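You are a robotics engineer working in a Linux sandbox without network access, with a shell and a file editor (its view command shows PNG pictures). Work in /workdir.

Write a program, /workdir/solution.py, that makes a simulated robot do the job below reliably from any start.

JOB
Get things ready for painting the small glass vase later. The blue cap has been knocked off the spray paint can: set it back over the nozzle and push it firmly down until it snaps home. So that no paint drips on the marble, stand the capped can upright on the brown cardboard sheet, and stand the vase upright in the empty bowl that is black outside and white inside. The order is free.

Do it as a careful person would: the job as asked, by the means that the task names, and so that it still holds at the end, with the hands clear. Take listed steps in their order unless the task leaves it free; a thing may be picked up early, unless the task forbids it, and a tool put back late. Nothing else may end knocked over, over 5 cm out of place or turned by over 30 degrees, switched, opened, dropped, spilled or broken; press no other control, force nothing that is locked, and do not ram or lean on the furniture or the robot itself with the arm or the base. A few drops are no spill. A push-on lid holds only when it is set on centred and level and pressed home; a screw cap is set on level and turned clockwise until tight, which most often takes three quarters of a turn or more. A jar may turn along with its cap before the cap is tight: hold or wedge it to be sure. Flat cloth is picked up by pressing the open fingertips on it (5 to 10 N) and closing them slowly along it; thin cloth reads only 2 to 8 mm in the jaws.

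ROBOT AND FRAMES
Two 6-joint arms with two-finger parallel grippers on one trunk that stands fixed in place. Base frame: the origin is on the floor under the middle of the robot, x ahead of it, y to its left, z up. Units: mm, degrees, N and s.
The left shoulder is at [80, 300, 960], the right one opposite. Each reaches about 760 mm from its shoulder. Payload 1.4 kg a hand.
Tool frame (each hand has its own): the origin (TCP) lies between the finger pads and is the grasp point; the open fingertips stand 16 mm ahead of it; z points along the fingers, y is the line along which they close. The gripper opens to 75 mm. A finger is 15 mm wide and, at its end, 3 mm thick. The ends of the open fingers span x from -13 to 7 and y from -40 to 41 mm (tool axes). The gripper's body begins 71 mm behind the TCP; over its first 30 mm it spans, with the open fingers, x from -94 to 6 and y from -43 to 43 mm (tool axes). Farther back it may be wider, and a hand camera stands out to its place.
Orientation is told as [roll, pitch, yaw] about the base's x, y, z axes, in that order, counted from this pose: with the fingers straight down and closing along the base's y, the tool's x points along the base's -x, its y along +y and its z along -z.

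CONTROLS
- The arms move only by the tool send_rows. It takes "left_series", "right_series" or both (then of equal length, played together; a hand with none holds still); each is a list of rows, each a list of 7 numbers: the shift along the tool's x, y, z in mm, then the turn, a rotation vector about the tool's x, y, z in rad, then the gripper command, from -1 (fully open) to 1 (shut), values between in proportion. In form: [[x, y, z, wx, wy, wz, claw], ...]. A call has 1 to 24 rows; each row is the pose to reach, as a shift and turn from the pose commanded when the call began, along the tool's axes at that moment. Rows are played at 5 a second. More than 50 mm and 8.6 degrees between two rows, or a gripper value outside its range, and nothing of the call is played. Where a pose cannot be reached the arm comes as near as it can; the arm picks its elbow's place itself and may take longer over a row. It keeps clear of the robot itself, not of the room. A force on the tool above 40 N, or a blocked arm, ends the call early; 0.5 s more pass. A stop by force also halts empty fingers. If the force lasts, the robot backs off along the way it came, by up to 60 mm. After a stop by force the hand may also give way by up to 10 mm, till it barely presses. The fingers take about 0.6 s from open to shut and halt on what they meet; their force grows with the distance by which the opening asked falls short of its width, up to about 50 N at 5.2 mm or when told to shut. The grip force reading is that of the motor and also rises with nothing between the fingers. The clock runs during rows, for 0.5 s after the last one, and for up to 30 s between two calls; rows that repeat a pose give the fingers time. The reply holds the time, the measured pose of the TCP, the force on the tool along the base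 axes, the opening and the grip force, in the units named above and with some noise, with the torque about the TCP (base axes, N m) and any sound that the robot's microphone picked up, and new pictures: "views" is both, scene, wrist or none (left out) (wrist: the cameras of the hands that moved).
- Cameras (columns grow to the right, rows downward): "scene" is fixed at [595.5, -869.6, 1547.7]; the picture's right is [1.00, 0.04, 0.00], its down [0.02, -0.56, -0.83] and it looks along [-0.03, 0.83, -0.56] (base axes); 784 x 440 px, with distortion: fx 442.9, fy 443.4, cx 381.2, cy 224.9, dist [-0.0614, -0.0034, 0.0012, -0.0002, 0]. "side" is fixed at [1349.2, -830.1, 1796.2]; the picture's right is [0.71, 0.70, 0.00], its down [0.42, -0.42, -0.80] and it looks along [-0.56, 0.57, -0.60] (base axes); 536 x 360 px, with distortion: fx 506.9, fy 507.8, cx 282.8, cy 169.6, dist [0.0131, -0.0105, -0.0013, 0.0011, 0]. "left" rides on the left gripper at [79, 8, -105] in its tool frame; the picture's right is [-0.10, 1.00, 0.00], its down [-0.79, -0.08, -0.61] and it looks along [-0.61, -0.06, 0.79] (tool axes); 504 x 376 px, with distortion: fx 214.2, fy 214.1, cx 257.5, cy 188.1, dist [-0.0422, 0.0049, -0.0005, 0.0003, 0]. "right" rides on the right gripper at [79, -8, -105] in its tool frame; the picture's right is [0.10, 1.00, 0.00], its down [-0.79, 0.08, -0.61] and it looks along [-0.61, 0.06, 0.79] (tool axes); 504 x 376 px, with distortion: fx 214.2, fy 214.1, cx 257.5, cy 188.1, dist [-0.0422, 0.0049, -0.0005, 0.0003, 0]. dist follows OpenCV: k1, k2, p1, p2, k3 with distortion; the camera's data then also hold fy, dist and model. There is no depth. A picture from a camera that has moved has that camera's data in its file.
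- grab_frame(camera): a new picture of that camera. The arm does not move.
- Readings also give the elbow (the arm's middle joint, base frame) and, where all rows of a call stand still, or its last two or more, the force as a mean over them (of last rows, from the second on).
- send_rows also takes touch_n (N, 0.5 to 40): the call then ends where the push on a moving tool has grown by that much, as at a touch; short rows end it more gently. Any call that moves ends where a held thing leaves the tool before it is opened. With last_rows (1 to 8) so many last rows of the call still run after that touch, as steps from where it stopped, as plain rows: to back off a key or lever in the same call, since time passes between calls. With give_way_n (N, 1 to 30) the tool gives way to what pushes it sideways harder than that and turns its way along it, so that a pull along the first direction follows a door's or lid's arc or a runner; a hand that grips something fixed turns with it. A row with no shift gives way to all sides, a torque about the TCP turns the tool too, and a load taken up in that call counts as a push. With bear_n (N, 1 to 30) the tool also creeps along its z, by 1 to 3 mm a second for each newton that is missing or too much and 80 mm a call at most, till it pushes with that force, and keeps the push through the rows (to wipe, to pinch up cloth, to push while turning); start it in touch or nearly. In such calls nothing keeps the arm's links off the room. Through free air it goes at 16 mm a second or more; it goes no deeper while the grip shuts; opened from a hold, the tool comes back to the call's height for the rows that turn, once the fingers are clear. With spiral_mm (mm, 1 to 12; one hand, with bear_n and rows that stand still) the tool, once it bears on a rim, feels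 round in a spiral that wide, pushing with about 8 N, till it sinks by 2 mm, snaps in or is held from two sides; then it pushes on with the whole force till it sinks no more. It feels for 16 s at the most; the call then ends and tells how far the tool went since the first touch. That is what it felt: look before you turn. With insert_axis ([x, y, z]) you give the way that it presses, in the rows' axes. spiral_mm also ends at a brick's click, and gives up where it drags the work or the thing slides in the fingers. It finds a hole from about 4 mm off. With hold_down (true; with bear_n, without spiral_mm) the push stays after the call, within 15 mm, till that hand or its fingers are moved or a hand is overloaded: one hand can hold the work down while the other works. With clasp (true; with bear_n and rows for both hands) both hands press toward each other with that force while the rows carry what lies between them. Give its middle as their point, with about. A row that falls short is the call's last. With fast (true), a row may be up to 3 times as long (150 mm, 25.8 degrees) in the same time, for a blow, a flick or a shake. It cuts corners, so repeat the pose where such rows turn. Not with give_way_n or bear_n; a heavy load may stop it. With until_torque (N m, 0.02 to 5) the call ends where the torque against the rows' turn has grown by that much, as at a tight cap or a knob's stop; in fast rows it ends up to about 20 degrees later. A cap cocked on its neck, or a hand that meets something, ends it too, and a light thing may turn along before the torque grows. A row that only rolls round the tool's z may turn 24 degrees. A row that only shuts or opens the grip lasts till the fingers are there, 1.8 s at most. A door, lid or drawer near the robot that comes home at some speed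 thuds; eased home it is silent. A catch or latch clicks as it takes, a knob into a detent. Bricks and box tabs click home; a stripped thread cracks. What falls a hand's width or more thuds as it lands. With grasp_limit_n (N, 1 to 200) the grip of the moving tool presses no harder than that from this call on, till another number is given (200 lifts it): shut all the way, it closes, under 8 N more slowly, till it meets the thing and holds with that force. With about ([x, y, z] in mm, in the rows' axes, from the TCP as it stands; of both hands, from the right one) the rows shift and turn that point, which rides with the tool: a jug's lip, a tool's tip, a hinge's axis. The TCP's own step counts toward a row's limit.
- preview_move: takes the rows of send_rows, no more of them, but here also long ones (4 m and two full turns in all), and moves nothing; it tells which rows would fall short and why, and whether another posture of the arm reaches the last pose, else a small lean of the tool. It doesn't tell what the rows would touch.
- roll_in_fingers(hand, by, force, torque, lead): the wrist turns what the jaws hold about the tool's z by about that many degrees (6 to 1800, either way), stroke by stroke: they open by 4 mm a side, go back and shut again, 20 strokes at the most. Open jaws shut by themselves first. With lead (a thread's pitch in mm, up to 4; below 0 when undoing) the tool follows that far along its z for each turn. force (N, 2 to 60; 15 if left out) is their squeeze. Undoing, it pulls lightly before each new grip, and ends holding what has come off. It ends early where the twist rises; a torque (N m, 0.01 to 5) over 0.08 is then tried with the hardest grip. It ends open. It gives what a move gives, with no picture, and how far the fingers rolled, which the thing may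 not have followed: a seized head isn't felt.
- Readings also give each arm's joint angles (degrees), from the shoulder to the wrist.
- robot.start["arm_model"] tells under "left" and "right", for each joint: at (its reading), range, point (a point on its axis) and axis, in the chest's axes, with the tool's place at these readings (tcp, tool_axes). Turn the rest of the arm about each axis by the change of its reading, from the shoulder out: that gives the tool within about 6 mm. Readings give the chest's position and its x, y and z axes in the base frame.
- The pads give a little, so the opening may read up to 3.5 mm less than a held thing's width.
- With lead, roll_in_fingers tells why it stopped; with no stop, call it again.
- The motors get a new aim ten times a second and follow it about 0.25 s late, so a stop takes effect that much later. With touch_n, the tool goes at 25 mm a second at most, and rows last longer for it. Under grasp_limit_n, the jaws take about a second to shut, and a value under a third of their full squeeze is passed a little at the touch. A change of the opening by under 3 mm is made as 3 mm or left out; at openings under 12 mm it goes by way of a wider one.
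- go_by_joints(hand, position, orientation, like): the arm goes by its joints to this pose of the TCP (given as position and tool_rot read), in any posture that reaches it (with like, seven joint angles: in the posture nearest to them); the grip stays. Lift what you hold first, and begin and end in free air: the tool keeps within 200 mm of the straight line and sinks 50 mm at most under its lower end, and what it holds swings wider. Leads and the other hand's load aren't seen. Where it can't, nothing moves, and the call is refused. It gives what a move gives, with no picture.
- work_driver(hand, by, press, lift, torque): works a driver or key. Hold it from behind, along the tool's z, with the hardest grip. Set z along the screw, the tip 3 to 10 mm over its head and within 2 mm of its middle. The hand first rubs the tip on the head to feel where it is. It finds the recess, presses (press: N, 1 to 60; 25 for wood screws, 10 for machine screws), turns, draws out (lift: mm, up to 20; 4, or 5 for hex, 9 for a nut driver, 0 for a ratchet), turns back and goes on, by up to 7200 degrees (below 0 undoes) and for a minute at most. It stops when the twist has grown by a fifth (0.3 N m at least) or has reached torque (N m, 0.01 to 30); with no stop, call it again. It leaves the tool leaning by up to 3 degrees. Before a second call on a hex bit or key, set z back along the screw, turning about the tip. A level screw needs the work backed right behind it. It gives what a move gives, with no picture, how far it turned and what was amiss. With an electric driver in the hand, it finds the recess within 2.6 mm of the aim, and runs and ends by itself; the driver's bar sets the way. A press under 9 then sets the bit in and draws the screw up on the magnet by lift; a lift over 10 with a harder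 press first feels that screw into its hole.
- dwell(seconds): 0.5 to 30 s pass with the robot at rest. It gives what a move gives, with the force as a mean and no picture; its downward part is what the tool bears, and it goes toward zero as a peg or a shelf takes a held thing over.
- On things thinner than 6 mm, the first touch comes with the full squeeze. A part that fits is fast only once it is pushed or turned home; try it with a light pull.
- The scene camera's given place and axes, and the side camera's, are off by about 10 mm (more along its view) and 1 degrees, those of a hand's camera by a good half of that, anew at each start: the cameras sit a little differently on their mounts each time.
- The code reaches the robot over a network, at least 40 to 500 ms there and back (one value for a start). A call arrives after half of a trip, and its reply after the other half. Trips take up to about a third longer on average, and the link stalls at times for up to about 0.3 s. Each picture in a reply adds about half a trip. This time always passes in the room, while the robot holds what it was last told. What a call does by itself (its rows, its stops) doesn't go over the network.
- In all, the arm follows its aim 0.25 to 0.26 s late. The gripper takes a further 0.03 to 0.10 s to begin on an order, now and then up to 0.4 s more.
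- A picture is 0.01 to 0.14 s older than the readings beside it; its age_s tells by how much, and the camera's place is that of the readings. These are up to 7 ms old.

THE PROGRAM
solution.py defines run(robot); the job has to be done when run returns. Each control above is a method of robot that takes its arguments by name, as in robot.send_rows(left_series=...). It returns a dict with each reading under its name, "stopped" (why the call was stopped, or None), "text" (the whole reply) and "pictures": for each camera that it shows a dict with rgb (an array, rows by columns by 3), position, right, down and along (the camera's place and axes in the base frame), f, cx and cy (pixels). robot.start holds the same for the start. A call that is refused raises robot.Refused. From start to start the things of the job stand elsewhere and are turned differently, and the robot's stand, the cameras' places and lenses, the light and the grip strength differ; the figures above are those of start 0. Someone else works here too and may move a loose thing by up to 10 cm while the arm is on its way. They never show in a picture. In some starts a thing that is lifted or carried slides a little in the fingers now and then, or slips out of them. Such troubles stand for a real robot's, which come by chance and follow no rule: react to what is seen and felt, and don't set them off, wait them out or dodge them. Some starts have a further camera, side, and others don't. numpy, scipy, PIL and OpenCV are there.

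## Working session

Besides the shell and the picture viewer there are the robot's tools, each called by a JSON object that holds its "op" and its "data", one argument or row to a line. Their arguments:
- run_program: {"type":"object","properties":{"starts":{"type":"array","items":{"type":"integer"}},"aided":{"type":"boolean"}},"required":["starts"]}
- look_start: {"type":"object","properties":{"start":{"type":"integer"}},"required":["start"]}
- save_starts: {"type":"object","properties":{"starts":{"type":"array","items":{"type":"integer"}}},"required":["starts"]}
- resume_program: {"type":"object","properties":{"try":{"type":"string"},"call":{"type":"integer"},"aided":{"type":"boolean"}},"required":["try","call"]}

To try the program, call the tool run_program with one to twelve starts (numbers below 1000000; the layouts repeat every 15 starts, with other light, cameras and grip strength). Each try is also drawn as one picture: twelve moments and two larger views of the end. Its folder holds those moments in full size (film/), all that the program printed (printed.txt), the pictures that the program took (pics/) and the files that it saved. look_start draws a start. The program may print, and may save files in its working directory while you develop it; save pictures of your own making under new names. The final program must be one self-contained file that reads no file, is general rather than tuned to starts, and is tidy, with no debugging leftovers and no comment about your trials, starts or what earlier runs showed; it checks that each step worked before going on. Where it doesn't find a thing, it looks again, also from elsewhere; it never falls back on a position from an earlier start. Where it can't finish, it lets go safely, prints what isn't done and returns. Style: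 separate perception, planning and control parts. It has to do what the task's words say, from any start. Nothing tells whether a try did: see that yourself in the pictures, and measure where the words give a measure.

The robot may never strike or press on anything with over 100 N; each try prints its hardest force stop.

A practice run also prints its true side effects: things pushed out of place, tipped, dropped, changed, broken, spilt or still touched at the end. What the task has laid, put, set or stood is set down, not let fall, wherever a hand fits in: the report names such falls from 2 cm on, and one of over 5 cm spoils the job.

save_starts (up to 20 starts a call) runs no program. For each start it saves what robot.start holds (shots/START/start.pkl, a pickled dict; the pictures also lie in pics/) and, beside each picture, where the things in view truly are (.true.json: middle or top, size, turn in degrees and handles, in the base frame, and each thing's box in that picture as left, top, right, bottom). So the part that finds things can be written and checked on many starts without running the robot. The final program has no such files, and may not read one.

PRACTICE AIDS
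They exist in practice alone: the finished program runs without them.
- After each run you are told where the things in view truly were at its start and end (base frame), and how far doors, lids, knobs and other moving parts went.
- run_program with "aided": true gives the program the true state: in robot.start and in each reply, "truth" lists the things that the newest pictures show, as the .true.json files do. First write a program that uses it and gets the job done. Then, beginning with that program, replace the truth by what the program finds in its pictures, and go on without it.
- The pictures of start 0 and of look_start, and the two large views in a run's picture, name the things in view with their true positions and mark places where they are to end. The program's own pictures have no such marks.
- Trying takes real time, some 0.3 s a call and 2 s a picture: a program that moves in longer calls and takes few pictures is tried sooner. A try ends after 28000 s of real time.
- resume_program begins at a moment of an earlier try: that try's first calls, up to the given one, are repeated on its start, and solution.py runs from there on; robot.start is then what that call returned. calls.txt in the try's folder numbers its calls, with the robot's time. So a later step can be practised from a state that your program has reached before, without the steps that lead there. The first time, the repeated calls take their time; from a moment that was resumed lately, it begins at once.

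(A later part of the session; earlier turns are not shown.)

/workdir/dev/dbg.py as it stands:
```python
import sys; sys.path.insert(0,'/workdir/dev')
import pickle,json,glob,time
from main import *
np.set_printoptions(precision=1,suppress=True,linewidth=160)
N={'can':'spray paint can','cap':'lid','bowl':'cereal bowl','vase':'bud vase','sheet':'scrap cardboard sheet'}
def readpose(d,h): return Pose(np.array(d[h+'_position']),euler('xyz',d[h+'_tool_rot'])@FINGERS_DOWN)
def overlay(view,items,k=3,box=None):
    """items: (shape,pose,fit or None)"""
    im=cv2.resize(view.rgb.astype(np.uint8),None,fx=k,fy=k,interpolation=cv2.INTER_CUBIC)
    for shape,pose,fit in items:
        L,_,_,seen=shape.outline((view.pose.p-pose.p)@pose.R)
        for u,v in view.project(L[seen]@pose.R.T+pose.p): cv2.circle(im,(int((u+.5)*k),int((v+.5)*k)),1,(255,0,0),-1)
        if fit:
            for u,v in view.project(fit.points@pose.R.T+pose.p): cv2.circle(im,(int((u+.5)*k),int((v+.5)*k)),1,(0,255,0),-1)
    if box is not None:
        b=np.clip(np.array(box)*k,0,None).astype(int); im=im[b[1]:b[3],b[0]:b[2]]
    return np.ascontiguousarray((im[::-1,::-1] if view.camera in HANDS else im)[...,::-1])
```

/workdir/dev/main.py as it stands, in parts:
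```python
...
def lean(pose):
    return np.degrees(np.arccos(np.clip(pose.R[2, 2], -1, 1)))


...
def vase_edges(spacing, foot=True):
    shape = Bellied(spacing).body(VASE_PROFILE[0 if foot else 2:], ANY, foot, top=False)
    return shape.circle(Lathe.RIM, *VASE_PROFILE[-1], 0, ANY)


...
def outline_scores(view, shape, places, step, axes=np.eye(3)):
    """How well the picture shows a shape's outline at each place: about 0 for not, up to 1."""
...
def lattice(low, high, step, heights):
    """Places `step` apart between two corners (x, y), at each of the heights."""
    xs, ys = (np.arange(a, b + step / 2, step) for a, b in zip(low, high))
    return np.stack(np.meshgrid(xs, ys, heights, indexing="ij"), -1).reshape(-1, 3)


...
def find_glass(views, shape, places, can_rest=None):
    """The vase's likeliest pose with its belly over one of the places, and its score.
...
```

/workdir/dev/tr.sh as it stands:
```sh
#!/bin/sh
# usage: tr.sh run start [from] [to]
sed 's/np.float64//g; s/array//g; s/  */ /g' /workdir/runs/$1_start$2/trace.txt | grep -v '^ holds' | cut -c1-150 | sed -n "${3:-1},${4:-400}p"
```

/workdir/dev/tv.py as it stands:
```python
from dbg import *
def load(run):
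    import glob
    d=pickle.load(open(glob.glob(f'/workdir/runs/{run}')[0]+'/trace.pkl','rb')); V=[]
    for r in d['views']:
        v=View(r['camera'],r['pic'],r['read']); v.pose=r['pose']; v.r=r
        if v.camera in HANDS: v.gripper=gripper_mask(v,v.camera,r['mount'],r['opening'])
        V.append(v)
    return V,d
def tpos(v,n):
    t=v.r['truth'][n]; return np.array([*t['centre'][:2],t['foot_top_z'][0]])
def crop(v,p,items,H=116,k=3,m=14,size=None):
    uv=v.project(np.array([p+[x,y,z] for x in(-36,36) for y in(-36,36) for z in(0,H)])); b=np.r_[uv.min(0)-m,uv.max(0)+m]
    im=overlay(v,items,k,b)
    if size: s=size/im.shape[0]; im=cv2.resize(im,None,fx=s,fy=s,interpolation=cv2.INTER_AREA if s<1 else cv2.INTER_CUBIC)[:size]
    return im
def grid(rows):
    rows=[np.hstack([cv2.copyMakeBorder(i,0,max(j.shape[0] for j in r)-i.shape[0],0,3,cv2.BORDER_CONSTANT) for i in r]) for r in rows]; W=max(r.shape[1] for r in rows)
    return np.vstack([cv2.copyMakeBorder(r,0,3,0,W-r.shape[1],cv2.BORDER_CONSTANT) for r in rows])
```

{"op": "run_program", "data": {
  "starts": [2,7,10,12,0,13],
  "aided": true
}}

```text
start 2: the program ran to its end; ended at 573 s after 323 calls; force stops 0; side effects: none; picture: runs/030_start2/film.png
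truly, at the start (base frame, mm): spray paint can middle [604.0, -118.0, 998.0], turned 162.0 degrees; spray card top [602.0, -376.0, 913.0], turned -179.0 degrees; bud vase middle [523.0, 183.0, 968.0], turned -102.0 degrees; cereal bowl middle [685.0, 194.0, 944.0], turned 51.0 degrees; scrap cardboard sheet middle [602.0, -376.0, 912.0], turned -179.0 degrees; lid middle [570.0, -20.0, 933.0], turned -90.0 degrees; spray button middle [604.0, -118.0, 1096.0], slid to -0.0 (shut 0.0, open 3.0); left pot cupboard door middle [502.0, 381.0, 484.0], turned to 0.0 degrees (shut 0.0, open 108.0)
truly, at the end (base frame, mm): spray paint can middle [604.0, -118.0, 998.0], turned 162.0 degrees; spray card top [602.0, -376.0, 913.0], turned -179.0 degrees; bud vase middle [683.0, 187.0, 976.0], turned -151.0 degrees; cereal bowl middle [685.0, 194.0, 944.0], turned 51.0 degrees; spray button middle [604.0, -118.0, 1096.0], slid to -0.0 (shut 0.0, open 3.0); scrap cardboard sheet middle [602.0, -376.0, 912.0], turned -179.0 degrees; lid middle [570.0, -20.0, 933.0], turned -90.0 degrees
truly, parts that move: spray button slides from 0 (shut) to 3 (open) mm: -0 at the start, -0 to -0 on the way, -0 at the end; left pot cupboard door turns from 0 (shut) to 108 (open) degrees: 0 at the start, 0 to 0 on the way, 0 at the end
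topple at [564. 163. 912.] rel 128
>> 158 ['stopped in row 5 (left hand): the held thing left the tool; the commanded pose is now the measured one']
Setback: stopped in row 5 (left hand): the held thing left the tool; the commanded pose is now the measured one
>> 243 ['stopped in row 5 (left hand): the held thing left the tool; the commanded pose is now the measured one']
Setback: stopped in row 5 (left hand): the held thing left the tool; the commanded pose is now the measured one
result True

start 7: the program ran to its end; ended at 501 s after 278 calls; force stops 0; side effects: none; picture: runs/030_start7/film.png
truly, at the start (base frame, mm): spray paint can middle [558.0, -64.0, 998.0], turned 59.0 degrees; spray card top [713.0, -317.0, 913.0], turned -178.0 degrees; bud vase middle [534.0, 220.0, 968.0], turned -135.0 degrees; cereal bowl middle [711.0, 260.0, 944.0], turned 36.0 degrees; scrap cardboard sheet middle [713.0, -317.0, 912.0], turned -178.0 degrees; spray button middle [558.0, -64.0, 1096.0], slid to -0.0 (shut 0.0, open 3.0); lid middle [620.0, 30.0, 933.0], turned -90.0 degrees; potting scoop middle [650.0, -650.0, 931.0], turned 0.0 degrees; top tool unit drawer middle [749.0, -517.0, 771.0], slid to 0.0 (shut 0.0, open 475.0)
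truly, at the end (base frame, mm): spray paint can middle [558.0, -64.0, 998.0], turned 59.0 degrees; spray card top [713.0, -317.0, 913.0], turned -178.0 degrees; bud vase middle [711.0, 259.0, 976.0], turned 93.0 degrees; cereal bowl middle [711.0, 260.0, 944.0], turned 36.0 degrees; spray button middle [558.0, -64.0, 1096.0], slid to -0.0 (shut 0.0, open 3.0); lid middle [620.0, 30.0, 933.0], turned -90.0 degrees; scrap cardboard sheet middle [713.0, -317.0, 912.0], turned -178.0 degrees
truly, parts that move: spray button slides from 0 (shut) to 3 (open) mm: -0 at the start, -0 to -0 on the way, -0 at the end; top tool unit drawer slides from 0 (shut) to 475 (open) mm: 0 at the start, 0 to 0 on the way, 0 at the end; left pot cupboard door turns from 0 (shut) to 108 (open) degrees: 0 at the start, 0 to 0 on the way, 0 at the end
topple at [562. 298. 908.] rel 89
Setback: the vase is not where it was
>> 205 ['stopped in row 6 (left hand): the held thing left the tool; the commanded pose is now the measured one']
Setback: stopped in row 6 (left hand): the held thing left the tool; the commanded pose is now the measured one
result True

start 10: the program ran to its end; ended at 305 s after 166 calls; force stops 0; side effects: bud vase tipped; picture: runs/030_start10/film.png
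truly, at the start (base frame, mm): spray paint can middle [669.0, -108.0, 998.0], turned -70.0 degrees; spray card top [645.0, -345.0, 913.0], turned 0.0 degrees; bud vase middle [558.0, 185.0, 968.0], turned 149.0 degrees; cereal bowl middle [709.0, 83.0, 944.0], turned -84.0 degrees; scrap cardboard sheet middle [645.0, -345.0, 912.0], turned 0.0 degrees; lid middle [570.0, -20.0, 933.0], turned -90.0 degrees; spray button middle [669.0, -108.0, 1096.0], slid to -0.0 (shut 0.0, open 3.0); top tool unit drawer middle [699.0, -567.0, 771.0], slid to 0.0 (shut 0.0, open 475.0); left pot cupboard door middle [502.0, 381.0, 484.0], turned to 0.0 degrees (shut 0.0, open 108.0); potting scoop middle [600.0, -700.0, 931.0], turned 0.0 degrees
truly, at the end (base frame, mm): spray paint can middle [669.0, -108.0, 998.0], turned -70.0 degrees; spray card top [645.0, -345.0, 913.0], turned 0.0 degrees; bud vase middle [592.0, 251.0, 939.0], turned 128.0 degrees; cereal bowl middle [709.0, 83.0, 944.0], turned -84.0 degrees; spray button middle [669.0, -108.0, 1096.0], slid to -0.0 (shut 0.0, open 3.0); scrap cardboard sheet middle [645.0, -345.0, 912.0], turned 0.0 degrees; lid middle [570.0, -20.0, 933.0], turned -90.0 degrees
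truly, parts that move: spray button slides from 0 (shut) to 3 (open) mm: -0 at the start, -0 to -0 on the way, -0 at the end; top tool unit drawer slides from 0 (shut) to 475 (open) mm: 0 at the start, 0 to 0 on the way, 0 at the end; left pot cupboard door turns from 0 (shut) to 108 (open) degrees: 0 at the start, 0 to 0 on the way, 0 at the end
topple at [567. 193. 908.] rel 47
Setback: the vase's lip is still out of reach
Setback: the vase lies where no hand can take it
Setback: the vase lies where no hand can take it
Setback: the vase lies where no hand can take it
result False

start 12: the program ran to its end; ended at 1146 s after 614 calls; force stops 0; side effects: none; picture: runs/030_start12/film.png
truly, at the start (base frame, mm): spray paint can middle [596.0, -76.0, 998.0], turned -160.0 degrees; spray card top [545.0, -345.0, 913.0], turned 0.0 degrees; bud vase middle [437.0, 223.0, 968.0], turned -169.0 degrees; cereal bowl middle [617.0, 157.0, 944.0], turned 51.0 degrees; scrap cardboard sheet middle [545.0, -345.0, 912.0], turned 0.0 degrees; lid middle [470.0, -20.0, 933.0], turned -90.0 degrees; spray button middle [596.0, -76.0, 1096.0], slid to -0.0 (shut 0.0, open 3.0); left pot cupboard door middle [402.0, 381.0, 484.0], turned to 0.0 degrees (shut 0.0, open 108.0); clay plant pot middle [730.0, 400.0, 969.0], turned -90.0 degrees
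truly, at the end (base frame, mm): spray paint can middle [596.0, -76.0, 998.0], turned -160.0 degrees; spray card top [545.0, -345.0, 913.0], turned 0.0 degrees; bud vase middle [620.0, 153.0, 976.0], turned 169.0 degrees; cereal bowl middle [617.0, 157.0, 944.0], turned 51.0 degrees; scrap cardboard sheet middle [545.0, -345.0, 912.0], turned 0.0 degrees; spray button middle [596.0, -76.0, 1096.0], slid to -0.0 (shut 0.0, open 3.0); lid middle [470.0, -20.0, 933.0], turned -90.0 degrees; clay plant pot middle [730.0, 400.0, 969.0], turned -90.0 degrees
truly, parts that move: spray button slides from 0 (shut) to 3 (open) mm: -0 at the start, -0 to -0 on the way, -0 at the end; left pot cupboard door turns from 0 (shut) to 108 (open) degrees: 0 at the start, 0 to 0 on the way, 0 at the end
topple at [492. 233. 910.] rel 104
Setback: the vase is not where it was
>> 194 ['stopped in row 2 (left hand): the held thing left the tool; the commanded pose is now the measured one']
Setback: stopped in row 2 (left hand): the held thing left the tool; the commanded pose is now the measured one
Setback: the vase is not where it was
>> 368 ['stopped in row 1 (left hand): the held thing left the tool; the commanded pose is now the measured one']
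Setback: stopped in row 1 (left hand): the held thing left the tool; the commanded pose is now the measured one
Setback: the vase is not where it was
Setback: the vase is not where it was
result True

start 0: the program ran to its end; ended at 791 s after 466 calls; force stops 0; side effects: none; picture: runs/030_start0/film.png
truly, at the start (base frame, mm): spray paint can middle [724.0, -92.0, 998.0], turned 108.0 degrees; spray card top [655.0, -349.0, 913.0], turned -175.0 degrees; bud vase middle [530.0, 47.0, 968.0], turned 87.0 degrees; cereal bowl middle [770.0, 229.0, 944.0], turned 3.0 degrees; scrap cardboard sheet middle [655.0, -349.0, 912.0], turned -175.0 degrees; lid middle [620.0, -20.0, 933.0], turned -90.0 degrees; left pot cupboard door middle [552.0, 381.0, 484.0], turned to 0.0 degrees (shut 0.0, open 108.0); spray button middle [724.0, -92.0, 1096.0], slid to -0.0 (shut 0.0, open 3.0)
truly, at the end (base frame, mm): spray paint can middle [724.0, -92.0, 998.0], turned 108.0 degrees; spray card top [655.0, -349.0, 913.0], turned -175.0 degrees; bud vase middle [767.0, 224.0, 976.0], turned 75.0 degrees; cereal bowl middle [770.0, 229.0, 944.0], turned 3.0 degrees; scrap cardboard sheet middle [655.0, -349.0, 912.0], turned -175.0 degrees; spray button middle [724.0, -92.0, 1096.0], slid to -0.0 (shut 0.0, open 3.0)
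truly, parts that move: left pot cupboard door turns from 0 (shut) to 108 (open) degrees: 0 at the start, 0 to 0 on the way, 0 at the end; spray button slides from 0 (shut) to 3 (open) mm: -0 at the start, -0 to -0 on the way, -0 at the end
topple at [573.  89. 907.] rel 41
Setback: the vase is nowhere to be seen
Setback: the vase is nowhere to be seen
Setback: the vase is nowhere to be seen
result False

start 13: the program ran to its end; ended at 447 s after 253 calls; force stops 0; side effects: none; picture: runs/030_start13/film.png
truly, at the start (base frame, mm): spray paint can middle [706.0, -121.0, 998.0], turned 64.0 degrees; spray card top [720.0, -361.0, 913.0], turned -5.0 degrees; bud vase middle [545.0, 136.0, 968.0], turned -165.0 degrees; cereal bowl middle [722.0, 181.0, 944.0], turned 95.0 degrees; scrap cardboard sheet middle [720.0, -361.0, 912.0], turned -5.0 degrees; lid middle [620.0, -20.0, 933.0], turned -90.0 degrees; spray button middle [706.0, -121.0, 1096.0], slid to -0.0 (shut 0.0, open 3.0); left pot cupboard door middle [552.0, 381.0, 484.0], turned to 0.0 degrees (shut 0.0, open 108.0)
truly, at the end (base frame, mm): spray paint can middle [706.0, -121.0, 998.0], turned 64.0 degrees; spray card top [720.0, -361.0, 913.0], turned -5.0 degrees; bud vase middle [719.0, 174.0, 976.0], turned 178.0 degrees; cereal bowl middle [722.0, 181.0, 944.0], turned 95.0 degrees; spray button middle [706.0, -121.0, 1096.0], slid to -0.0 (shut 0.0, open 3.0); lid middle [620.0, -20.0, 933.0], turned -90.0 degrees; scrap cardboard sheet middle [720.0, -361.0, 912.0], turned -5.0 degrees
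truly, parts that move: spray button slides from 0 (shut) to 3 (open) mm: -0 at the start, -0 to -0 on the way, -0 at the end; left pot cupboard door turns from 0 (shut) to 108 (open) degrees: 0 at the start, 0 to 0 on the way, 0 at the end
topple at [581. 204. 909.] rel -81
Setback: the vase is not where it was
result True
```

```bash
cd /workdir/dev; for s in 0 10 2 7; do echo "== $s"; sh tr.sh 030 $s | sed -n '/TOPPLED/,$p' | cut -c1-140 | grep 'search\|pinch\|PRINT\|in_hand\|relaying\|released\|sight vase\|lifted' | head -60; done
```

```text
== 0
 search vase [call 106 t 177.1 cpu 56]
 search vase mid [674.4 112.7 936.5] lean 100 az 18 T 675,107,890 /100 rival 0.48 mid [674.4 112.7 936.5] lean 100 az 18
 search vase mid [676.9 110.1 937.5] lean 100 az 14 T 675,107,890 /100 rival 0.50 mid [676.9 110.1 937.5] lean 100 az 14
 pinch 111 -inf None
 pinch 30 9.2 left p55 a14 r-1.7758713342267476
 relaying (([551. , 291. , 944.1]), (-51.04848772389451))
 v33 le sight vase 0.71 mid [683.9 116.1 935.5] lean 100 az 17 T 675,107,890 /100 
 v34 le sight vase 0.82 mid [685.9 121.1 937.5] lean 100 az 20 T 675,107,890 /100 
 v35 le sight vase 0.81 mid [687.9 118.1 941.5] lean 100 az 17 T 675,107,890 /100 
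 v36 le sight vase 0.86 mid [680.9 117.1 945.5] lean 100 az 15 T 675,107,890 /100 
 v37 le sight vase 0.88 mid [681.9 114.1 944.5] lean 100 az 17 T 677,104,895 /100 
 lifted w 0.9 fr [2.6 9.3 6.9 3. 2.4 2.4]
 released can: T 724,-92,910 /0; cap: T 620,-20,910 /0; vase: T 568,267,895 /100;
 v38 le sight vase 0.79 mid [571.2 268.9 940.7] lean 100 az -48 T 568,267,895 /100 
 pinch 111 8.2 left p30 a-39 r11.188636967910004
 v39 le sight vase 0.51 mid [570.2 267.9 940.7] lean 100 az -51 T 568,267,895 /100 
 v40 le sight vase 0.43 mid [569.2 269.9 944.7] lean 100 az -51 T 568,267,895 /100 
 v41 le sight vase 0.54 mid [569.2 272.9 943.7] lean 100 az -50 T 568,267,895 /100 
 v42 le sight vase 0.74 mid [570.2 270.9 943.7] lean 100 az -49 T 568,267,895 /100 
 v43 le sight vase 0.71 mid [570.2 270.9 943.7] lean 100 az -49 T 568,267,895 /100 
 lifted w 0.0 fr [2.8 5.5 2.3 1.6 2.1 2.4]
 v44 in_hand vase sup 0.20 None None o 38.6 T 538,265,935 /11
 v45 in_hand vase sup 0.22 None None o 38.6 T 538,266,935 /11
 v46 in_hand vase sup 0.28 None None o 38.6 T 545,256,918 /11
 v47 in_hand vase sup 0.29 None None o 38.6 T 545,256,918 /11
 released can: T 724,-92,910 /0; cap: T 620,-20,910 /0; vase: T 551,245,909 /2;
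 v48 le sight vase 0.31 [554.9 254.2 911.5] T 550,244,910 /0 rival 0.28 [545. 248.5 914.7]
 v49 le sight vase 0.57 [548.6 246.9 908.3] T 550,244,910 /0 rival 0.54 [542.9 248.2 911.5]
 v50 le sight vase 0.55 [551.4 247.6 908.3] T 550,244,910 /0 rival 0.55 [551.6 247.9 908.3]
 v51 le sight vase 0.60 [551.8 250.5 909.9] T 550,244,910 /0 rival 0.59 [555.4 249.6 908.3]
 v52 le sight vase 0.59 [551.6 249.5 911.5] T 550,244,910 /0 rival 0.56 [548.8 250.5 909.9]
 v53 le sight vase 0.61 [551.3 247.6 913.1] T 550,244,910 /0 rival 0.55 [548.6 248.5 911.5]
 lifted w 0.7 fr [2.5 5.8 3.4 7.4 2.4 2.3]
 v54 in_hand vase sup 0.57 [549.7 246. 940. ] lean [ 0.1 -0. ] [0. 0. 0.] o 37.8 T 549,242,937 /1
 v55 in_hand vase sup 0.59 [645. 242.2 988.9] lean [0.1 0.1] [0. 0. 0.] o 37.8 T 643,235,984 /1
 v56 in_hand vase sup 0.61 [751.6 233.2 992. ] lean [0.1 0.1] [0. 0. 0.] o 37.8 T 748,225,984 /1
 released can: T 724,-92,910 /0; cap: T 620,-20,910 /0; vase: T 767,224,918 /0;
 search vase [call 296 t 474.4 cpu 130]
 search vase mid [877.7 288.6 937.5] lean 100 az 23 T 767,224,918 /0 rival 0.26 mid [877.7 288.6 937.5] lean 100 az 23
 search vase None T 767,224,918 /0 rival 0.23 mid [874.9 297.6 937.5] lean 100 az 53
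 search vase [call 334 t 553.5 cpu 166]
 search vase None T 767,224,918 /0 rival 0.24 mid [871.9 61.1 933.5] lean 100 az 22
PRINT Setback: the vase is nowhere to be seen
 search vase [call 362 t 599.5 cpu 185]
 search vase mid [879.7 289.6 937.5] lean 100 az 23 T 767,224,918 /0 rival 0.27 mid [879.7 289.6 937.5] lean 100 az 23
 search vase None T 767,224,918 /0 rival 0.22 mid [874.9 297.6 937.5] lean 100 az 53
 search vase [call 400 t 672.6 cpu 215]
 search vase None T 767,224,918 /0 rival 0.23 mid [870.9 60.1 934.5] lean 100 az 22
PRINT Setback: the vase is nowhere to be seen
 search vase [call 428 t 718.3 cpu 234]
 search vase mid [878.7 289.6 937.5] lean 100 az 23 T 767,224,918 /0 rival 0.27 mid [878.7 289.6 937.5] lean 100 az 23
 search vase None T 767,224,918 /0 rival 0.22 mid [874.3 297.3 937.5] lean 100 az 51
 search vase [call 466 t 790.6 cpu 263]
 search vase None T 767,224,918 /0 rival 0.23 mid [871.5 61. 934.5] lean 100 az 24
PRINT Setback: the vase is nowhere to be seen
PRINT result False
== 10
 search vase [call 108 t 183.5 cpu 52]
 search vase mid [659.1 235.9 936.2] lean 100 az 26 T 656,234,883 /100 rival 0.42 mid [659.1 235.9 936.2] lean 100 az 26
 search vase mid [661.1 235.9 937.2] lean 100 az 26 T 656,234,883 /100 rival 0.42 mid [661.1 235.9 937.2] lean 100 az 26
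 pinch 111 -inf None
 pinch 30 9.4 left p45 a24 r-3.20508540521705
 relaying (([582. , 238.2, 944.2]), (43.246582081846164))
 v33 le sight vase 0.60 mid [666.1 239.9 934.2] lean 100 az 26 T 656,234,883 /100 
 v34 le sight vase 0.73 mid [668.1 245.9 932.2] lean 100 az 27 T 656,234,883 /100 
 v35 le sight vase 0.87 mid [670.1 248.9 934.2] lean 100 az 29 T 656,234,883 /100 
 v36 le sight vase 0.79 mid [668.1 248.9 936.2] lean 100 az 30 T 656,234,883 /100 
 v37 le sight vase 0.84 mid [666.1 246.9 939.2] lean 100 az 29 T 656,234,883 /100 
 lifted w 1.5 fr [1.5 5.1 3.4 8. 2.4 2.3]
 released can: T 669,-108,910 /0; cap: T 570,-20,910 /0; vase: T 593,251,883 /100;
 v38 le sight vase 0.79 mid [601.2 259.6 934. ] lean 100 az 43 T 592,251,884 /100 
 pinch 111 -inf None
PRINT Setback: the vase's lip is still out of reach
 pinch 111 -inf None
 pinch 30 9.9 left p35 a42 r-2.001373441553971
 relaying None
 pinch 17 9.1 left p48 a40 r-4.6615652590583645
 relaying None
PRINT Setback: the vase lies where no hand can take it
 pinch 111 -inf None
 pinch 30 9.9 left p35 a42 r-2.001373441553971
 relaying None
 pinch 17 9.1 left p48 a40 r-4.6615652590583645
 relaying None
PRINT Setback: the vase lies where no hand can take it
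 pinch 111 -inf None
 pinch 30 9.9 left p35 a42 r-2.001373441553971
 relaying None
 pinch 17 9.1 left p48 a40 r-4.6615652590583645
 relaying None
PRINT Setback: the vase lies where no hand can take it
PRINT result False
== 2
 search vase [call 107 t 180.7 cpu 56]
 search vase mid [562.9 264.6 942.1] lean 100 az 93 T 560,266,889 /100 rival 0.47 mid [562.9 264.6 942.1] lean 100 az 93
 search vase mid [564.4 264.6 941.1] lean 100 az 91 T 560,266,889 /100 rival 0.49 mid [564.4 264.6 941.1] lean 100 az 91
 pinch 111 0.9 left p15 a50 r-44.28623950823123
 pinch 111 0.9 left p15 a50 r-44.28623950823123
 v33 le sight vase 0.62 mid [563.4 265.6 942.1] lean 100 az 90 T 560,266,889 /100 
 v34 le sight vase 0.63 mid [563.4 266.6 943.1] lean 100 az 90 T 560,266,889 /100 
 v35 le sight vase 0.53 mid [563.4 267.6 943.1] lean 100 az 90 T 560,266,889 /100 
 v36 le sight vase 0.48 mid [563.4 268.6 943.1] lean 100 az 91 T 560,266,889 /100 
 v37 le sight vase 0.47 mid [563.4 267.6 944.1] lean 100 az 89 T 560,266,889 /100 
PRINT Setback: stopped in row 5 (left hand): the held thing left the tool; the commanded pose is now the measured one
 released can: T 604,-118,910 /0; cap: T 570,-20,910 /0; vase: T 557,347,881 /100;
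 search vase [call 191 t 331.9 cpu 100]
 search vase mid [571.1 344.3 940.1] lean 100 az 71 T 557,347,881 /100 rival 0.47 mid [571.1 344.3 940.1] lean 100 az 71
 search vase mid [561.1 345.6 941.1] lean 100 az 87 T 557,347,881 /100 rival 0.50 mid [561.1 345.6 941.1] lean 100 az 87
 pinch 111 1.5 left p20 a59 r-31.92956531016761
 pinch 111 1.5 left p20 a59 r-31.92956531016761
 v55 le sight vase 0.57 mid [559.1 347.6 941.1] lean 100 az 87 T 557,347,881 /100 
 v56 le sight vase 0.57 mid [559.1 347.6 942.1] lean 100 az 87 T 557,347,881 /100 
 v57 le sight vase 0.48 mid [560.1 348.6 942.1] lean 100 az 86 T 557,347,881 /100 
 v58 le sight vase 0.44 mid [559.1 349.6 943.1] lean 100 az 89 T 557,347,881 /100 
 v59 le sight vase 0.42 mid [560.1 349.6 944.1] lean 100 az 86 T 557,347,881 /100 
PRINT Setback: stopped in row 5 (left hand): the held thing left the tool; the commanded pose is now the measured one
 released can: T 604,-118,910 /0; cap: T 570,-20,910 /0; vase: T 569,380,910 /0;
 search vase [call 276 t 486.1 cpu 148]
 search vase [572. 375. 912.4] T 569,380,910 /0 rival 0.44 [572. 375. 912.4]
 v71 le sight vase 0.57 [574.5 376.3 912.4] T 569,380,910 /0 rival 0.57 [573. 376. 912.4]
 v72 le sight vase 0.66 [576.9 378.6 914. ] T 569,380,910 /0 rival 0.66 [580.5 378.3 912.4]
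 v73 le sight vase 0.59 [579.4 380.9 912.4] T 569,380,910 /0 rival 0.55 [578.9 380.6 914. ]
 v74 le sight vase 0.71 [579.4 380.9 912.4] T 569,380,910 /0 rival 0.71 [579.4 380.9 912.4]
 v75 le sight vase 0.62 [576.7 380.7 914. ] T 569,380,910 /0 rival 0.62 [576.4 380.9 912.4]
 lifted w 1.5 fr [1.7 7. 6.4 5.6 2.2 2.1]
 v76 in_hand vase sup 0.68 [579.7 380.3 948.2] lean [-1. -0.1] [0. 0. 0.] o 38.0 T 571,379,943 /1
 v77 in_hand vase sup 0.64 [568.5 209.9 998.5] lean [-1. 0.2] [0. 0. 0.] o 38.0 T 560,210,994 /1
 v78 in_hand vase sup 0.62 [ 670.4 191.5 1004.8] lean [-1.1 0.2] [0. 0. 0.] o 38.0 T 662,191,999 /1
 released can: T 604,-118,910 /0; cap: T 570,-20,910 /0; vase: T 683,187,918 /0;
PRINT result True
== 7
 search vase [call 102 t 178.7 cpu 57]
 search vase mid [586.6 411.5 936.4] lean 100 az 57 T 564,413,882 /100 rival 0.44 mid [586.6 411.5 936.4] lean 100 az 57
 search vase mid [571.1 414.6 936.4] lean 100 az 87 T 564,413,882 /100 rival 0.43 mid [571.1 414.6 936.4] lean 100 az 87
 pinch 111 -inf None
 pinch 30 7.5 left p45 a74 r-22.986033165392403
 relaying (([558. , 300.7, 943.4]), (25.07927179495593))
 v33 le sight vase 0.52 mid [568.1 417.6 938.4] lean 100 az 87 T 564,413,882 /100 
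 v34 le sight vase 0.83 mid [569.1 421.6 939.4] lean 100 az 90 T 564,413,882 /100 
 v35 le sight vase 0.17 None T 535,417,895 /100 
PRINT Setback: the vase is not where it was
 released can: T 558,-64,910 /0; cap: T 620,30,910 /0; vase: T 535,417,895 /100;
 search vase [call 160 t 293.3 cpu 97]
 search vase mid [546.5 416.3 935.4] lean 100 az 65 T 535,417,895 /100 rival 0.40 mid [546.5 416.3 935.4] lean 100 az 65
 search vase mid [541.2 418.1 936.4] lean 100 az 78 T 535,417,895 /100 rival 0.45 mid [541.2 418.1 936.4] lean 100 az 78
 pinch 111 5.8 left p30 a67 r-13.848554913674173
 pinch 111 5.8 left p30 a67 r-13.848554913674173
 v53 le sight vase 0.50 mid [542.2 423.1 940.4] lean 100 az 80 T 535,417,895 /100 
 v54 le sight vase 0.40 mid [542.2 421.1 943.4] lean 100 az 82 T 535,417,895 /100 
 v55 le sight vase 0.58 mid [538.2 420.1 942.4] lean 100 az 80 T 535,417,895 /100 
 v56 le sight vase 0.72 mid [538.2 421.1 941.4] lean 100 az 78 T 535,417,895 /100 
 v57 le sight vase 0.76 mid [538.2 421.1 942.4] lean 100 az 77 T 535,417,895 /100 
PRINT Setback: stopped in row 6 (left hand): the held thing left the tool; the commanded pose is now the measured one
 v58 in_hand vase sup 0.49 [509.7 308.8 949. ] lean [23.1 -3.4] [-45.9 6.8 9.9] o 37.5 T 529,310,926 /20
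 v59 in_hand vase sup 0.49 [509.8 308.6 948.9] lean [23.1 -3.4] [-45.9 6.8 9.9] o 37.5 T 529,310,926 /20
 released can: T 558,-64,910 /0; cap: T 620,30,910 /0; vase: T 531,309,910 /0;
 v61 le sight vase 0.52 [546.1 305.6 908.4] T 531,309,910 /0 rival 0.51 [528.9 307. 914.8]
 v62 le sight vase 0.68 [538.2 307.9 908.4] T 531,309,910 /0 rival 0.68 [536.1 308.6 908.4]
 v63 le sight vase 0.65 [538.2 307.9 910. ] T 531,309,910 /0 rival 0.62 [541.2 307.9 908.4]
 v64 le sight vase 0.70 [535.5 307.1 911.6] T 531,309,910 /0 rival 0.63 [533.2 307.9 910. ]
 v65 le sight vase 0.67 [535.6 308.1 911.6] T 531,309,910 /0 rival 0.69 [534.5 308.1 911.6]
 lifted w 0.9 fr [1.7 5.1 5.4 5.5 2.2 1.5]
 v66 in_hand vase sup 0.65 [534.6 305.1 939.2] lean [0.3 0.1] [0. 0. 0.] o 37.5 T 531,308,937 /1
 v67 in_hand vase sup 0.65 [592.2 264.6 992.9] lean [0.1 0.1] [0. 0. 0.] o 37.5 T 587,268,990 /1
 v68 in_hand vase sup 0.68 [695.5 257.6 994.6] lean [0. 0.1] [0. 0. 0.] o 37.5 T 688,260,989 /1
 released can: T 558,-64,910 /0; cap: T 620,30,910 /0; vase: T 711,259,918 /0;
PRINT result True
```

```bash
cd /workdir/dev; cat > b4.py <<'E'
from tv import *
run,a,b=sys.argv[1],int(sys.argv[2]),int(sys.argv[3]); h=sys.argv[4] if len(sys.argv)>4 else 'left'; name=sys.argv[5] if len(sys.argv)>5 else 'bud vase'
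d=pickle.load(open(f'/workdir/runs/{run}/trace.pkl','rb'))
for i,c in list(enumerate(d['calls'],1))[a-1:b]:
    r=c[2]
    if 'time' in r: print(i,c[0][:5],len(c[1].get(h+'_series',[])),r['time'],np.round(r[h+'_position']).astype(int),np.round(r[h+'_tool_rot']).astype(int),np.round(r[h+'_joint angles']).astype(int)[[0,1,3,4,5,6]],'o',r[h+'_opening'],r[h+'_grip_force'],(r['stopped'] or '')[:18],[(np.array(t['centre']).astype(int).tolist(),t['tilt']) for t in r.get('truth',[]) if t['name']==name])
E
python3 b4.py 030_start2 152 168; echo; python3 b4.py 030_start2 238 252; echo;  python3 b4.py 030_start7 200 212; sh tr.sh 030 0 | grep -n 'vase_in_bowl'
```

```text
152 send_ 1 276.1 [558 321 936] [-10 -12  97] [ -3  46  50  75 103  92] o 74.7 0.1  [([560, 266, 940], 100)]
153 dwell 0 277.2 [558 321 936] [-10 -12  97] [ -3  46  50  75 103  92] o 74.7 0.1  [([560, 266, 940], 100)]
155 send_ 1 278.6 [561 319 936] [-10 -12  97] [ -3  47  49  76 103  92] o 74.7 0.1  [([560, 266, 940], 100)]
156 send_ 8 283.2 [562 320 934] [-10 -12  97] [ -3  47  48  76 103  92] o 38.8 6.1  [([560, 266, 939], 100)]
157 send_ 7 285.8 [ 582  317 1004] [-17 -12  99] [ -2  53  22  89 103  93] o 37.4 4.4  [([579, 272, 963], 54)]
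158 send_ 5 287.4 [ 579  292 1033] [-21 -11 100] [  0  47  27  86 103  96] o 36.5 0.1 stopped in row 5 ( [([567, 340, 941], 100)]
159 dwell 0 289.1 [ 579  292 1030] [-21 -11 100] [  0  47  28  86 103  96] o 9.3 0.0  [([557, 347, 940], 100)]
160 go_by 0 290.0 [ 579  292 1028] [-20 -11 100] [  0  47  28  86 103  96] o 0.0 41.0  [([557, 347, 940], 100)]
161 send_ 8 292.6 [ 579  292 1027] [-20 -11 100] [  0  47  29  85 103  96] o 74.8 0.1  [([557, 347, 940], 100)]
162 send_ 8 295.1 [ 561  271 1128] [-33  -8 102] [  3  39  22  88 104  98] o 74.8 0.0  [([557, 347, 940], 100)]
163 send_ 21 299.9 [ 355  301 1164] [ -1 -49   3] [  0 -18  87  62  92   2] o 74.8 0.0  [([557, 347, 940], 100)]
164 send_ 4 301.4 [ 351  248 1146] [ -1 -49  -8] [ 11 -21  94  58  92   2] o 74.8 0.1  [([557, 347, 940], 100)]
165 dwell 0 302.5 [ 351  248 1146] [ -1 -49  -8] [ 11 -21  94  58  92   2] o 74.8 0.1  [([557, 347, 940], 100)]
167 send_ 4 304.2 [ 360  301 1161] [ -1 -48   3] [  0 -17  86  63  92   2] o 74.8 0.1  [([557, 347, 940], 100)]

238 send_ 1 431.5 [557 398 936] [-10 -18  94] [-10  47  48  73 107  80] o 74.8 0.1  [([557, 347, 940], 100)]
239 send_ 1 432.4 [561 400 935] [-10 -18  94] [-11  48  47  73 107  80] o 74.8 0.1  [([557, 347, 940], 100)]
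240 send_ 8 437.0 [563 400 935] [-10 -18  94] [-10  48  47  72 107  80] o 39.0 7.0  [([560, 346, 940], 100)]
241 send_ 7 439.1 [567 397 994] [-14 -19  95] [-10  53  24  87 107  81] o 38.8 5.9  [([565, 350, 960], 60)]
242 send_ 5 440.7 [ 567  375 1029] [-18 -19  96] [ -7  48  26  87 108  83] o 38.5 4.3  [([568, 358, 971], 20)]
243 send_ 5 442.4 [ 573  344 1054] [-23 -18  98] [ -4  48  21  88 108  87] o 24.8 0.2 stopped in row 5 ( [([569, 380, 968], 0)]
244 dwell 0 444.0 [ 573  344 1051] [-22 -18  98] [ -4  47  23  88 108  87] o 0.0 41.0  [([569, 380, 968], 0)]
245 go_by 0 444.9 [ 574  344 1048] [-22 -18  98] [ -4  47  25  86 108  87] o 0.0 41.6  [([569, 380, 968], 0)]
246 send_ 8 447.5 [ 573  345 1051] [-22 -18  98] [ -4  47  23  87 108  87] o 75.0 0.1  [([569, 380, 968], 0)]
247 send_ 8 449.8 [ 546  317 1144] [-34 -16 101] [  0  35  26  87 110  90] o 75.0 0.0  [([569, 380, 968], 0)]
248 send_ 20 454.5 [ 356  301 1161] [ -1 -48   3] [  0 -18  87  62  92   2] o 75.0 0.0  [([569, 380, 968], 0)]
249 send_ 4 455.9 [ 353  249 1143] [ -1 -49  -7] [ 10 -21  94  58  92   2] o 75.0 0.1  [([569, 380, 968], 0)]
250 dwell 0 457.1 [ 353  249 1143] [ -1 -49  -7] [ 11 -21  94  58  92   2] o 75.0 0.1  [([569, 380, 968], 0)]
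252 send_ 4 458.7 [ 358  301 1164] [ -1 -48   3] [  0 -18  86  63  91   2] o 75.0 0.1  [([569, 380, 968], 0)]

200 dwell 0 377.3 [547 467 929] [ -4 -28  80] [-16  48  48  67 113  60] o 74.6 0.1  [([535, 417, 939], 100)]
202 send_ 8 382.5 [547 467 926] [ -3 -28  79] [-16  48  48  67 113  60] o 39.4 7.0  [([536, 417, 939], 100)]
203 send_ 7 384.6 [538 462 970] [  0 -26  78] [-15  56  24  87 113  60] o 39.2 6.2  [([537, 426, 962], 55)]
204 send_ 6 386.6 [ 548  444 1017] [ -8 -30  82] [-13  51  22  86 114  63] o 39.0 4.5  [([534, 415, 968], 36)]
205 send_ 6 388.9 [ 552  414 1028] [-11 -31  83] [ -9  48  27  85 115  66] o 37.5 6.9 stopped in row 6 ( [([537, 400, 971], 19)]
206 dwell 0 390.6 [ 552  414 1028] [-10 -30  83] [ -9  50  24  87 115  66] o 37.5 6.7  [([539, 401, 975], 19)]
207 go_by 0 391.5 [ 552  415 1026] [-10 -31  83] [ -9  49  24  86 116  66] o 37.6 7.0  [([538, 401, 971], 19)]
208 send_ 3 392.9 [ 549  414 1044] [-12 -31  84] [ -9  48  22  88 116  66] o 37.5 6.7  [([536, 400, 989], 18)]
209 send_ 18 397.3 [ 549  302 1045] [-12 -28   5] [-4 40 37 75 79  1] o 37.5 7.2  [([528, 310, 996], 20)]
210 dwell 0 398.5 [ 549  302 1045] [-12 -28   5] [-4 40 37 75 79  1] o 37.5 6.9  [([529, 310, 996], 20)]
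212 send_ 8 403.4 [ 549  302 1045] [-12 -28   5] [-4 40 37 75 79  1] o 37.5 7.0  [([529, 310, 996], 20)]
29: vase_in_bowl False rival 0.39 mid [780.9 233.1 951.3] lean 89 az -10 T 675,107,890 /100
30: stand_vase_in_bowl [call 84 t 150.9 cpu 56]
94: vase_in_bowl False rival 0.50 mid [782.7 229.5 952.7] lean 89 az -11 T 767,224,918 /0
95: stand_vase_in_bowl [call 274 t 446.7 cpu 130]
107: vase_in_bowl False rival 0.51 mid [782.6 230.4 951.9] lean 89 az -12 T 767,224,918 /0
108: stand_vase_in_bowl [call 340 t 573.3 cpu 185]
120: vase_in_bowl False rival 0.49 mid [782.4 229.9 951.8] lean 89 az -12 T 767,224,918 /0
121: stand_vase_in_bowl [call 406 t 692.4 cpu 234]
```

```bash
cd /workdir/dev; cat > g4.py <<'E'
from tv import *
import glob
for run in sys.argv[1:]:
  for r in sorted(glob.glob(f'/workdir/runs/{run}_*')):
    V,d=load(r.split('/')[-1]); seen=set()
    for i,v in enumerate(V[1:-1],1):
        if v.camera in HANDS and V[i+1].camera=='scene' and V[i-1].r['n']<v.r['n']-3 and v.camera=='left' and 'bowl' in v.r['poses']:
            S=[v,V[i+1]]+[w for w in V[i+2:i+3] if w.camera=='side']; t=S[-1].r['truth']['vase']; b=S[-1].r['poses']['bowl'].p
            inb=gap(t['centre'],b)<70; key=(inb,t['tilt']>5 and inb)
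            if key in seen: continue
            seen.add(key); fl=b+8*UP; pl=lattice(fl[:2]-25,fl[:2]+25,5,fl[2:]); sh=vase_edges(3,foot=False)
            p,s=find_glass(S,sh,pl); q,u=find_glass(S,sh,pl,lambda poses: poses.R[:,2,2]>0)
            print(r.split('/')[-1],len(S),'IN ' if inb else 'out',t['tilt'],'up %.2f'%s,[round(float(outline_scores(w,sh,p.p[None],1)[0]),2) for w in S],'best %.2f lean %.0f'%(u,lean(q)))
E
python3 g4.py 024 030 029 | sort -k3,3 -s
```

```text
024_start15 3 IN  0 up 0.41 [0.11, 0.61, 0.5] best 0.41 lean 0
024_start16 3 IN  0 up 0.43 [0.31, 0.49, 0.49] best 0.43 lean 0
024_start17 3 IN  0 up 0.53 [0.32, 0.61, 0.66] best 0.53 lean 0
024_start18 3 IN  0 up 0.50 [0.25, 0.68, 0.56] best 0.50 lean 0
024_start19 3 IN  0 up 0.63 [0.64, 0.56, 0.68] best 0.63 lean 0
024_start20 3 IN  0 up 0.51 [0.38, 0.45, 0.68] best 0.51 lean 0
024_start21 3 IN  60 up 0.09 [0.21, -0.09, 0.14] best 0.66 lean 59
024_start23 3 IN  0 up 0.38 [0.26, 0.29, 0.58] best 0.38 lean 0
024_start25 3 IN  0 up 0.60 [0.31, 0.76, 0.71] best 0.60 lean 0
024_start26 3 IN  0 up 0.52 [0.58, 0.53, 0.45] best 0.52 lean 0
030_start0 3 IN  0 up 0.45 [0.29, 0.41, 0.65] best 0.50 lean 89
030_start12 3 IN  0 up 0.54 [0.5, 0.75, 0.36] best 0.54 lean 0
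030_start13 3 IN  0 up 0.43 [0.3, 0.67, 0.33] best 0.43 lean 0
030_start2 3 IN  0 up 0.48 [0.31, 0.69, 0.45] best 0.48 lean 0
030_start7 3 IN  0 up 0.50 [0.38, 0.69, 0.43] best 0.50 lean 0
029_start10 3 IN  0 up 0.51 [0.27, 0.73, 0.53] best 0.51 lean 0
029_start2 3 IN  0 up 0.53 [0.36, 0.76, 0.46] best 0.53 lean 0
029_start3 3 IN  0 up 0.50 [0.24, 0.75, 0.51] best 0.50 lean 0
029_start6 3 IN  0 up 0.43 [0.54, 0.09, 0.67] best 0.43 lean 0
024_start18 3 out 0 up 0.08 [-0.03, 0.0, 0.26] best 0.23 lean 50
024_start20 3 out 0 up 0.00 [-0.16, 0.04, 0.14] best 0.30 lean 85
024_start21 3 out 0 up 0.04 [0.07, 0.03, 0.02] best 0.29 lean 58
024_start22 3 out 0 up 0.03 [-0.07, -0.02, 0.17] best 0.33 lean 90
024_start23 3 out 0 up 0.01 [-0.02, 0.06, 0.0] best 0.30 lean 85
024_start24 3 out 100 up 0.03 [-0.1, 0.03, 0.16] best 0.22 lean 82
024_start25 3 out 0 up -0.02 [0.06, 0.07, -0.2] best 0.33 lean 85
030_start0 3 out 100 up -0.04 [-0.02, -0.24, 0.13] best 0.39 lean 89
030_start10 3 out 100 up 0.03 [-0.1, 0.1, 0.08] best 0.26 lean 64
030_start12 3 out 100 up 0.09 [0.04, 0.14, 0.09] best 0.26 lean 56
030_start13 3 out 100 up 0.07 [0.04, 0.03, 0.13] best 0.32 lean 59
030_start2 3 out 100 up -0.01 [-0.02, -0.05, 0.04] best 0.23 lean 62
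030_start7 3 out 100 up 0.01 [-0.06, -0.01, 0.1] best 0.28 lean 49
029_start10 3 out 100 up 0.06 [0.02, 0.09, 0.06] best 0.28 lean 79
029_start12 3 out 100 up 0.09 [0.07, 0.14, 0.07] best 0.25 lean 56
029_start2 3 out 100 up 0.00 [-0.02, 0.18, -0.15] best 0.28 lean 86
029_start3 3 out 100 up 0.03 [-0.14, 0.08, 0.14] best 0.33 lean 65
029_start6 3 out 100 up 0.13 [0.19, 0.19, 0.03] best 0.26 lean 60
029_start7 3 out 100 up 0.00 [-0.05, -0.05, 0.11] best 0.29 lean 56
```

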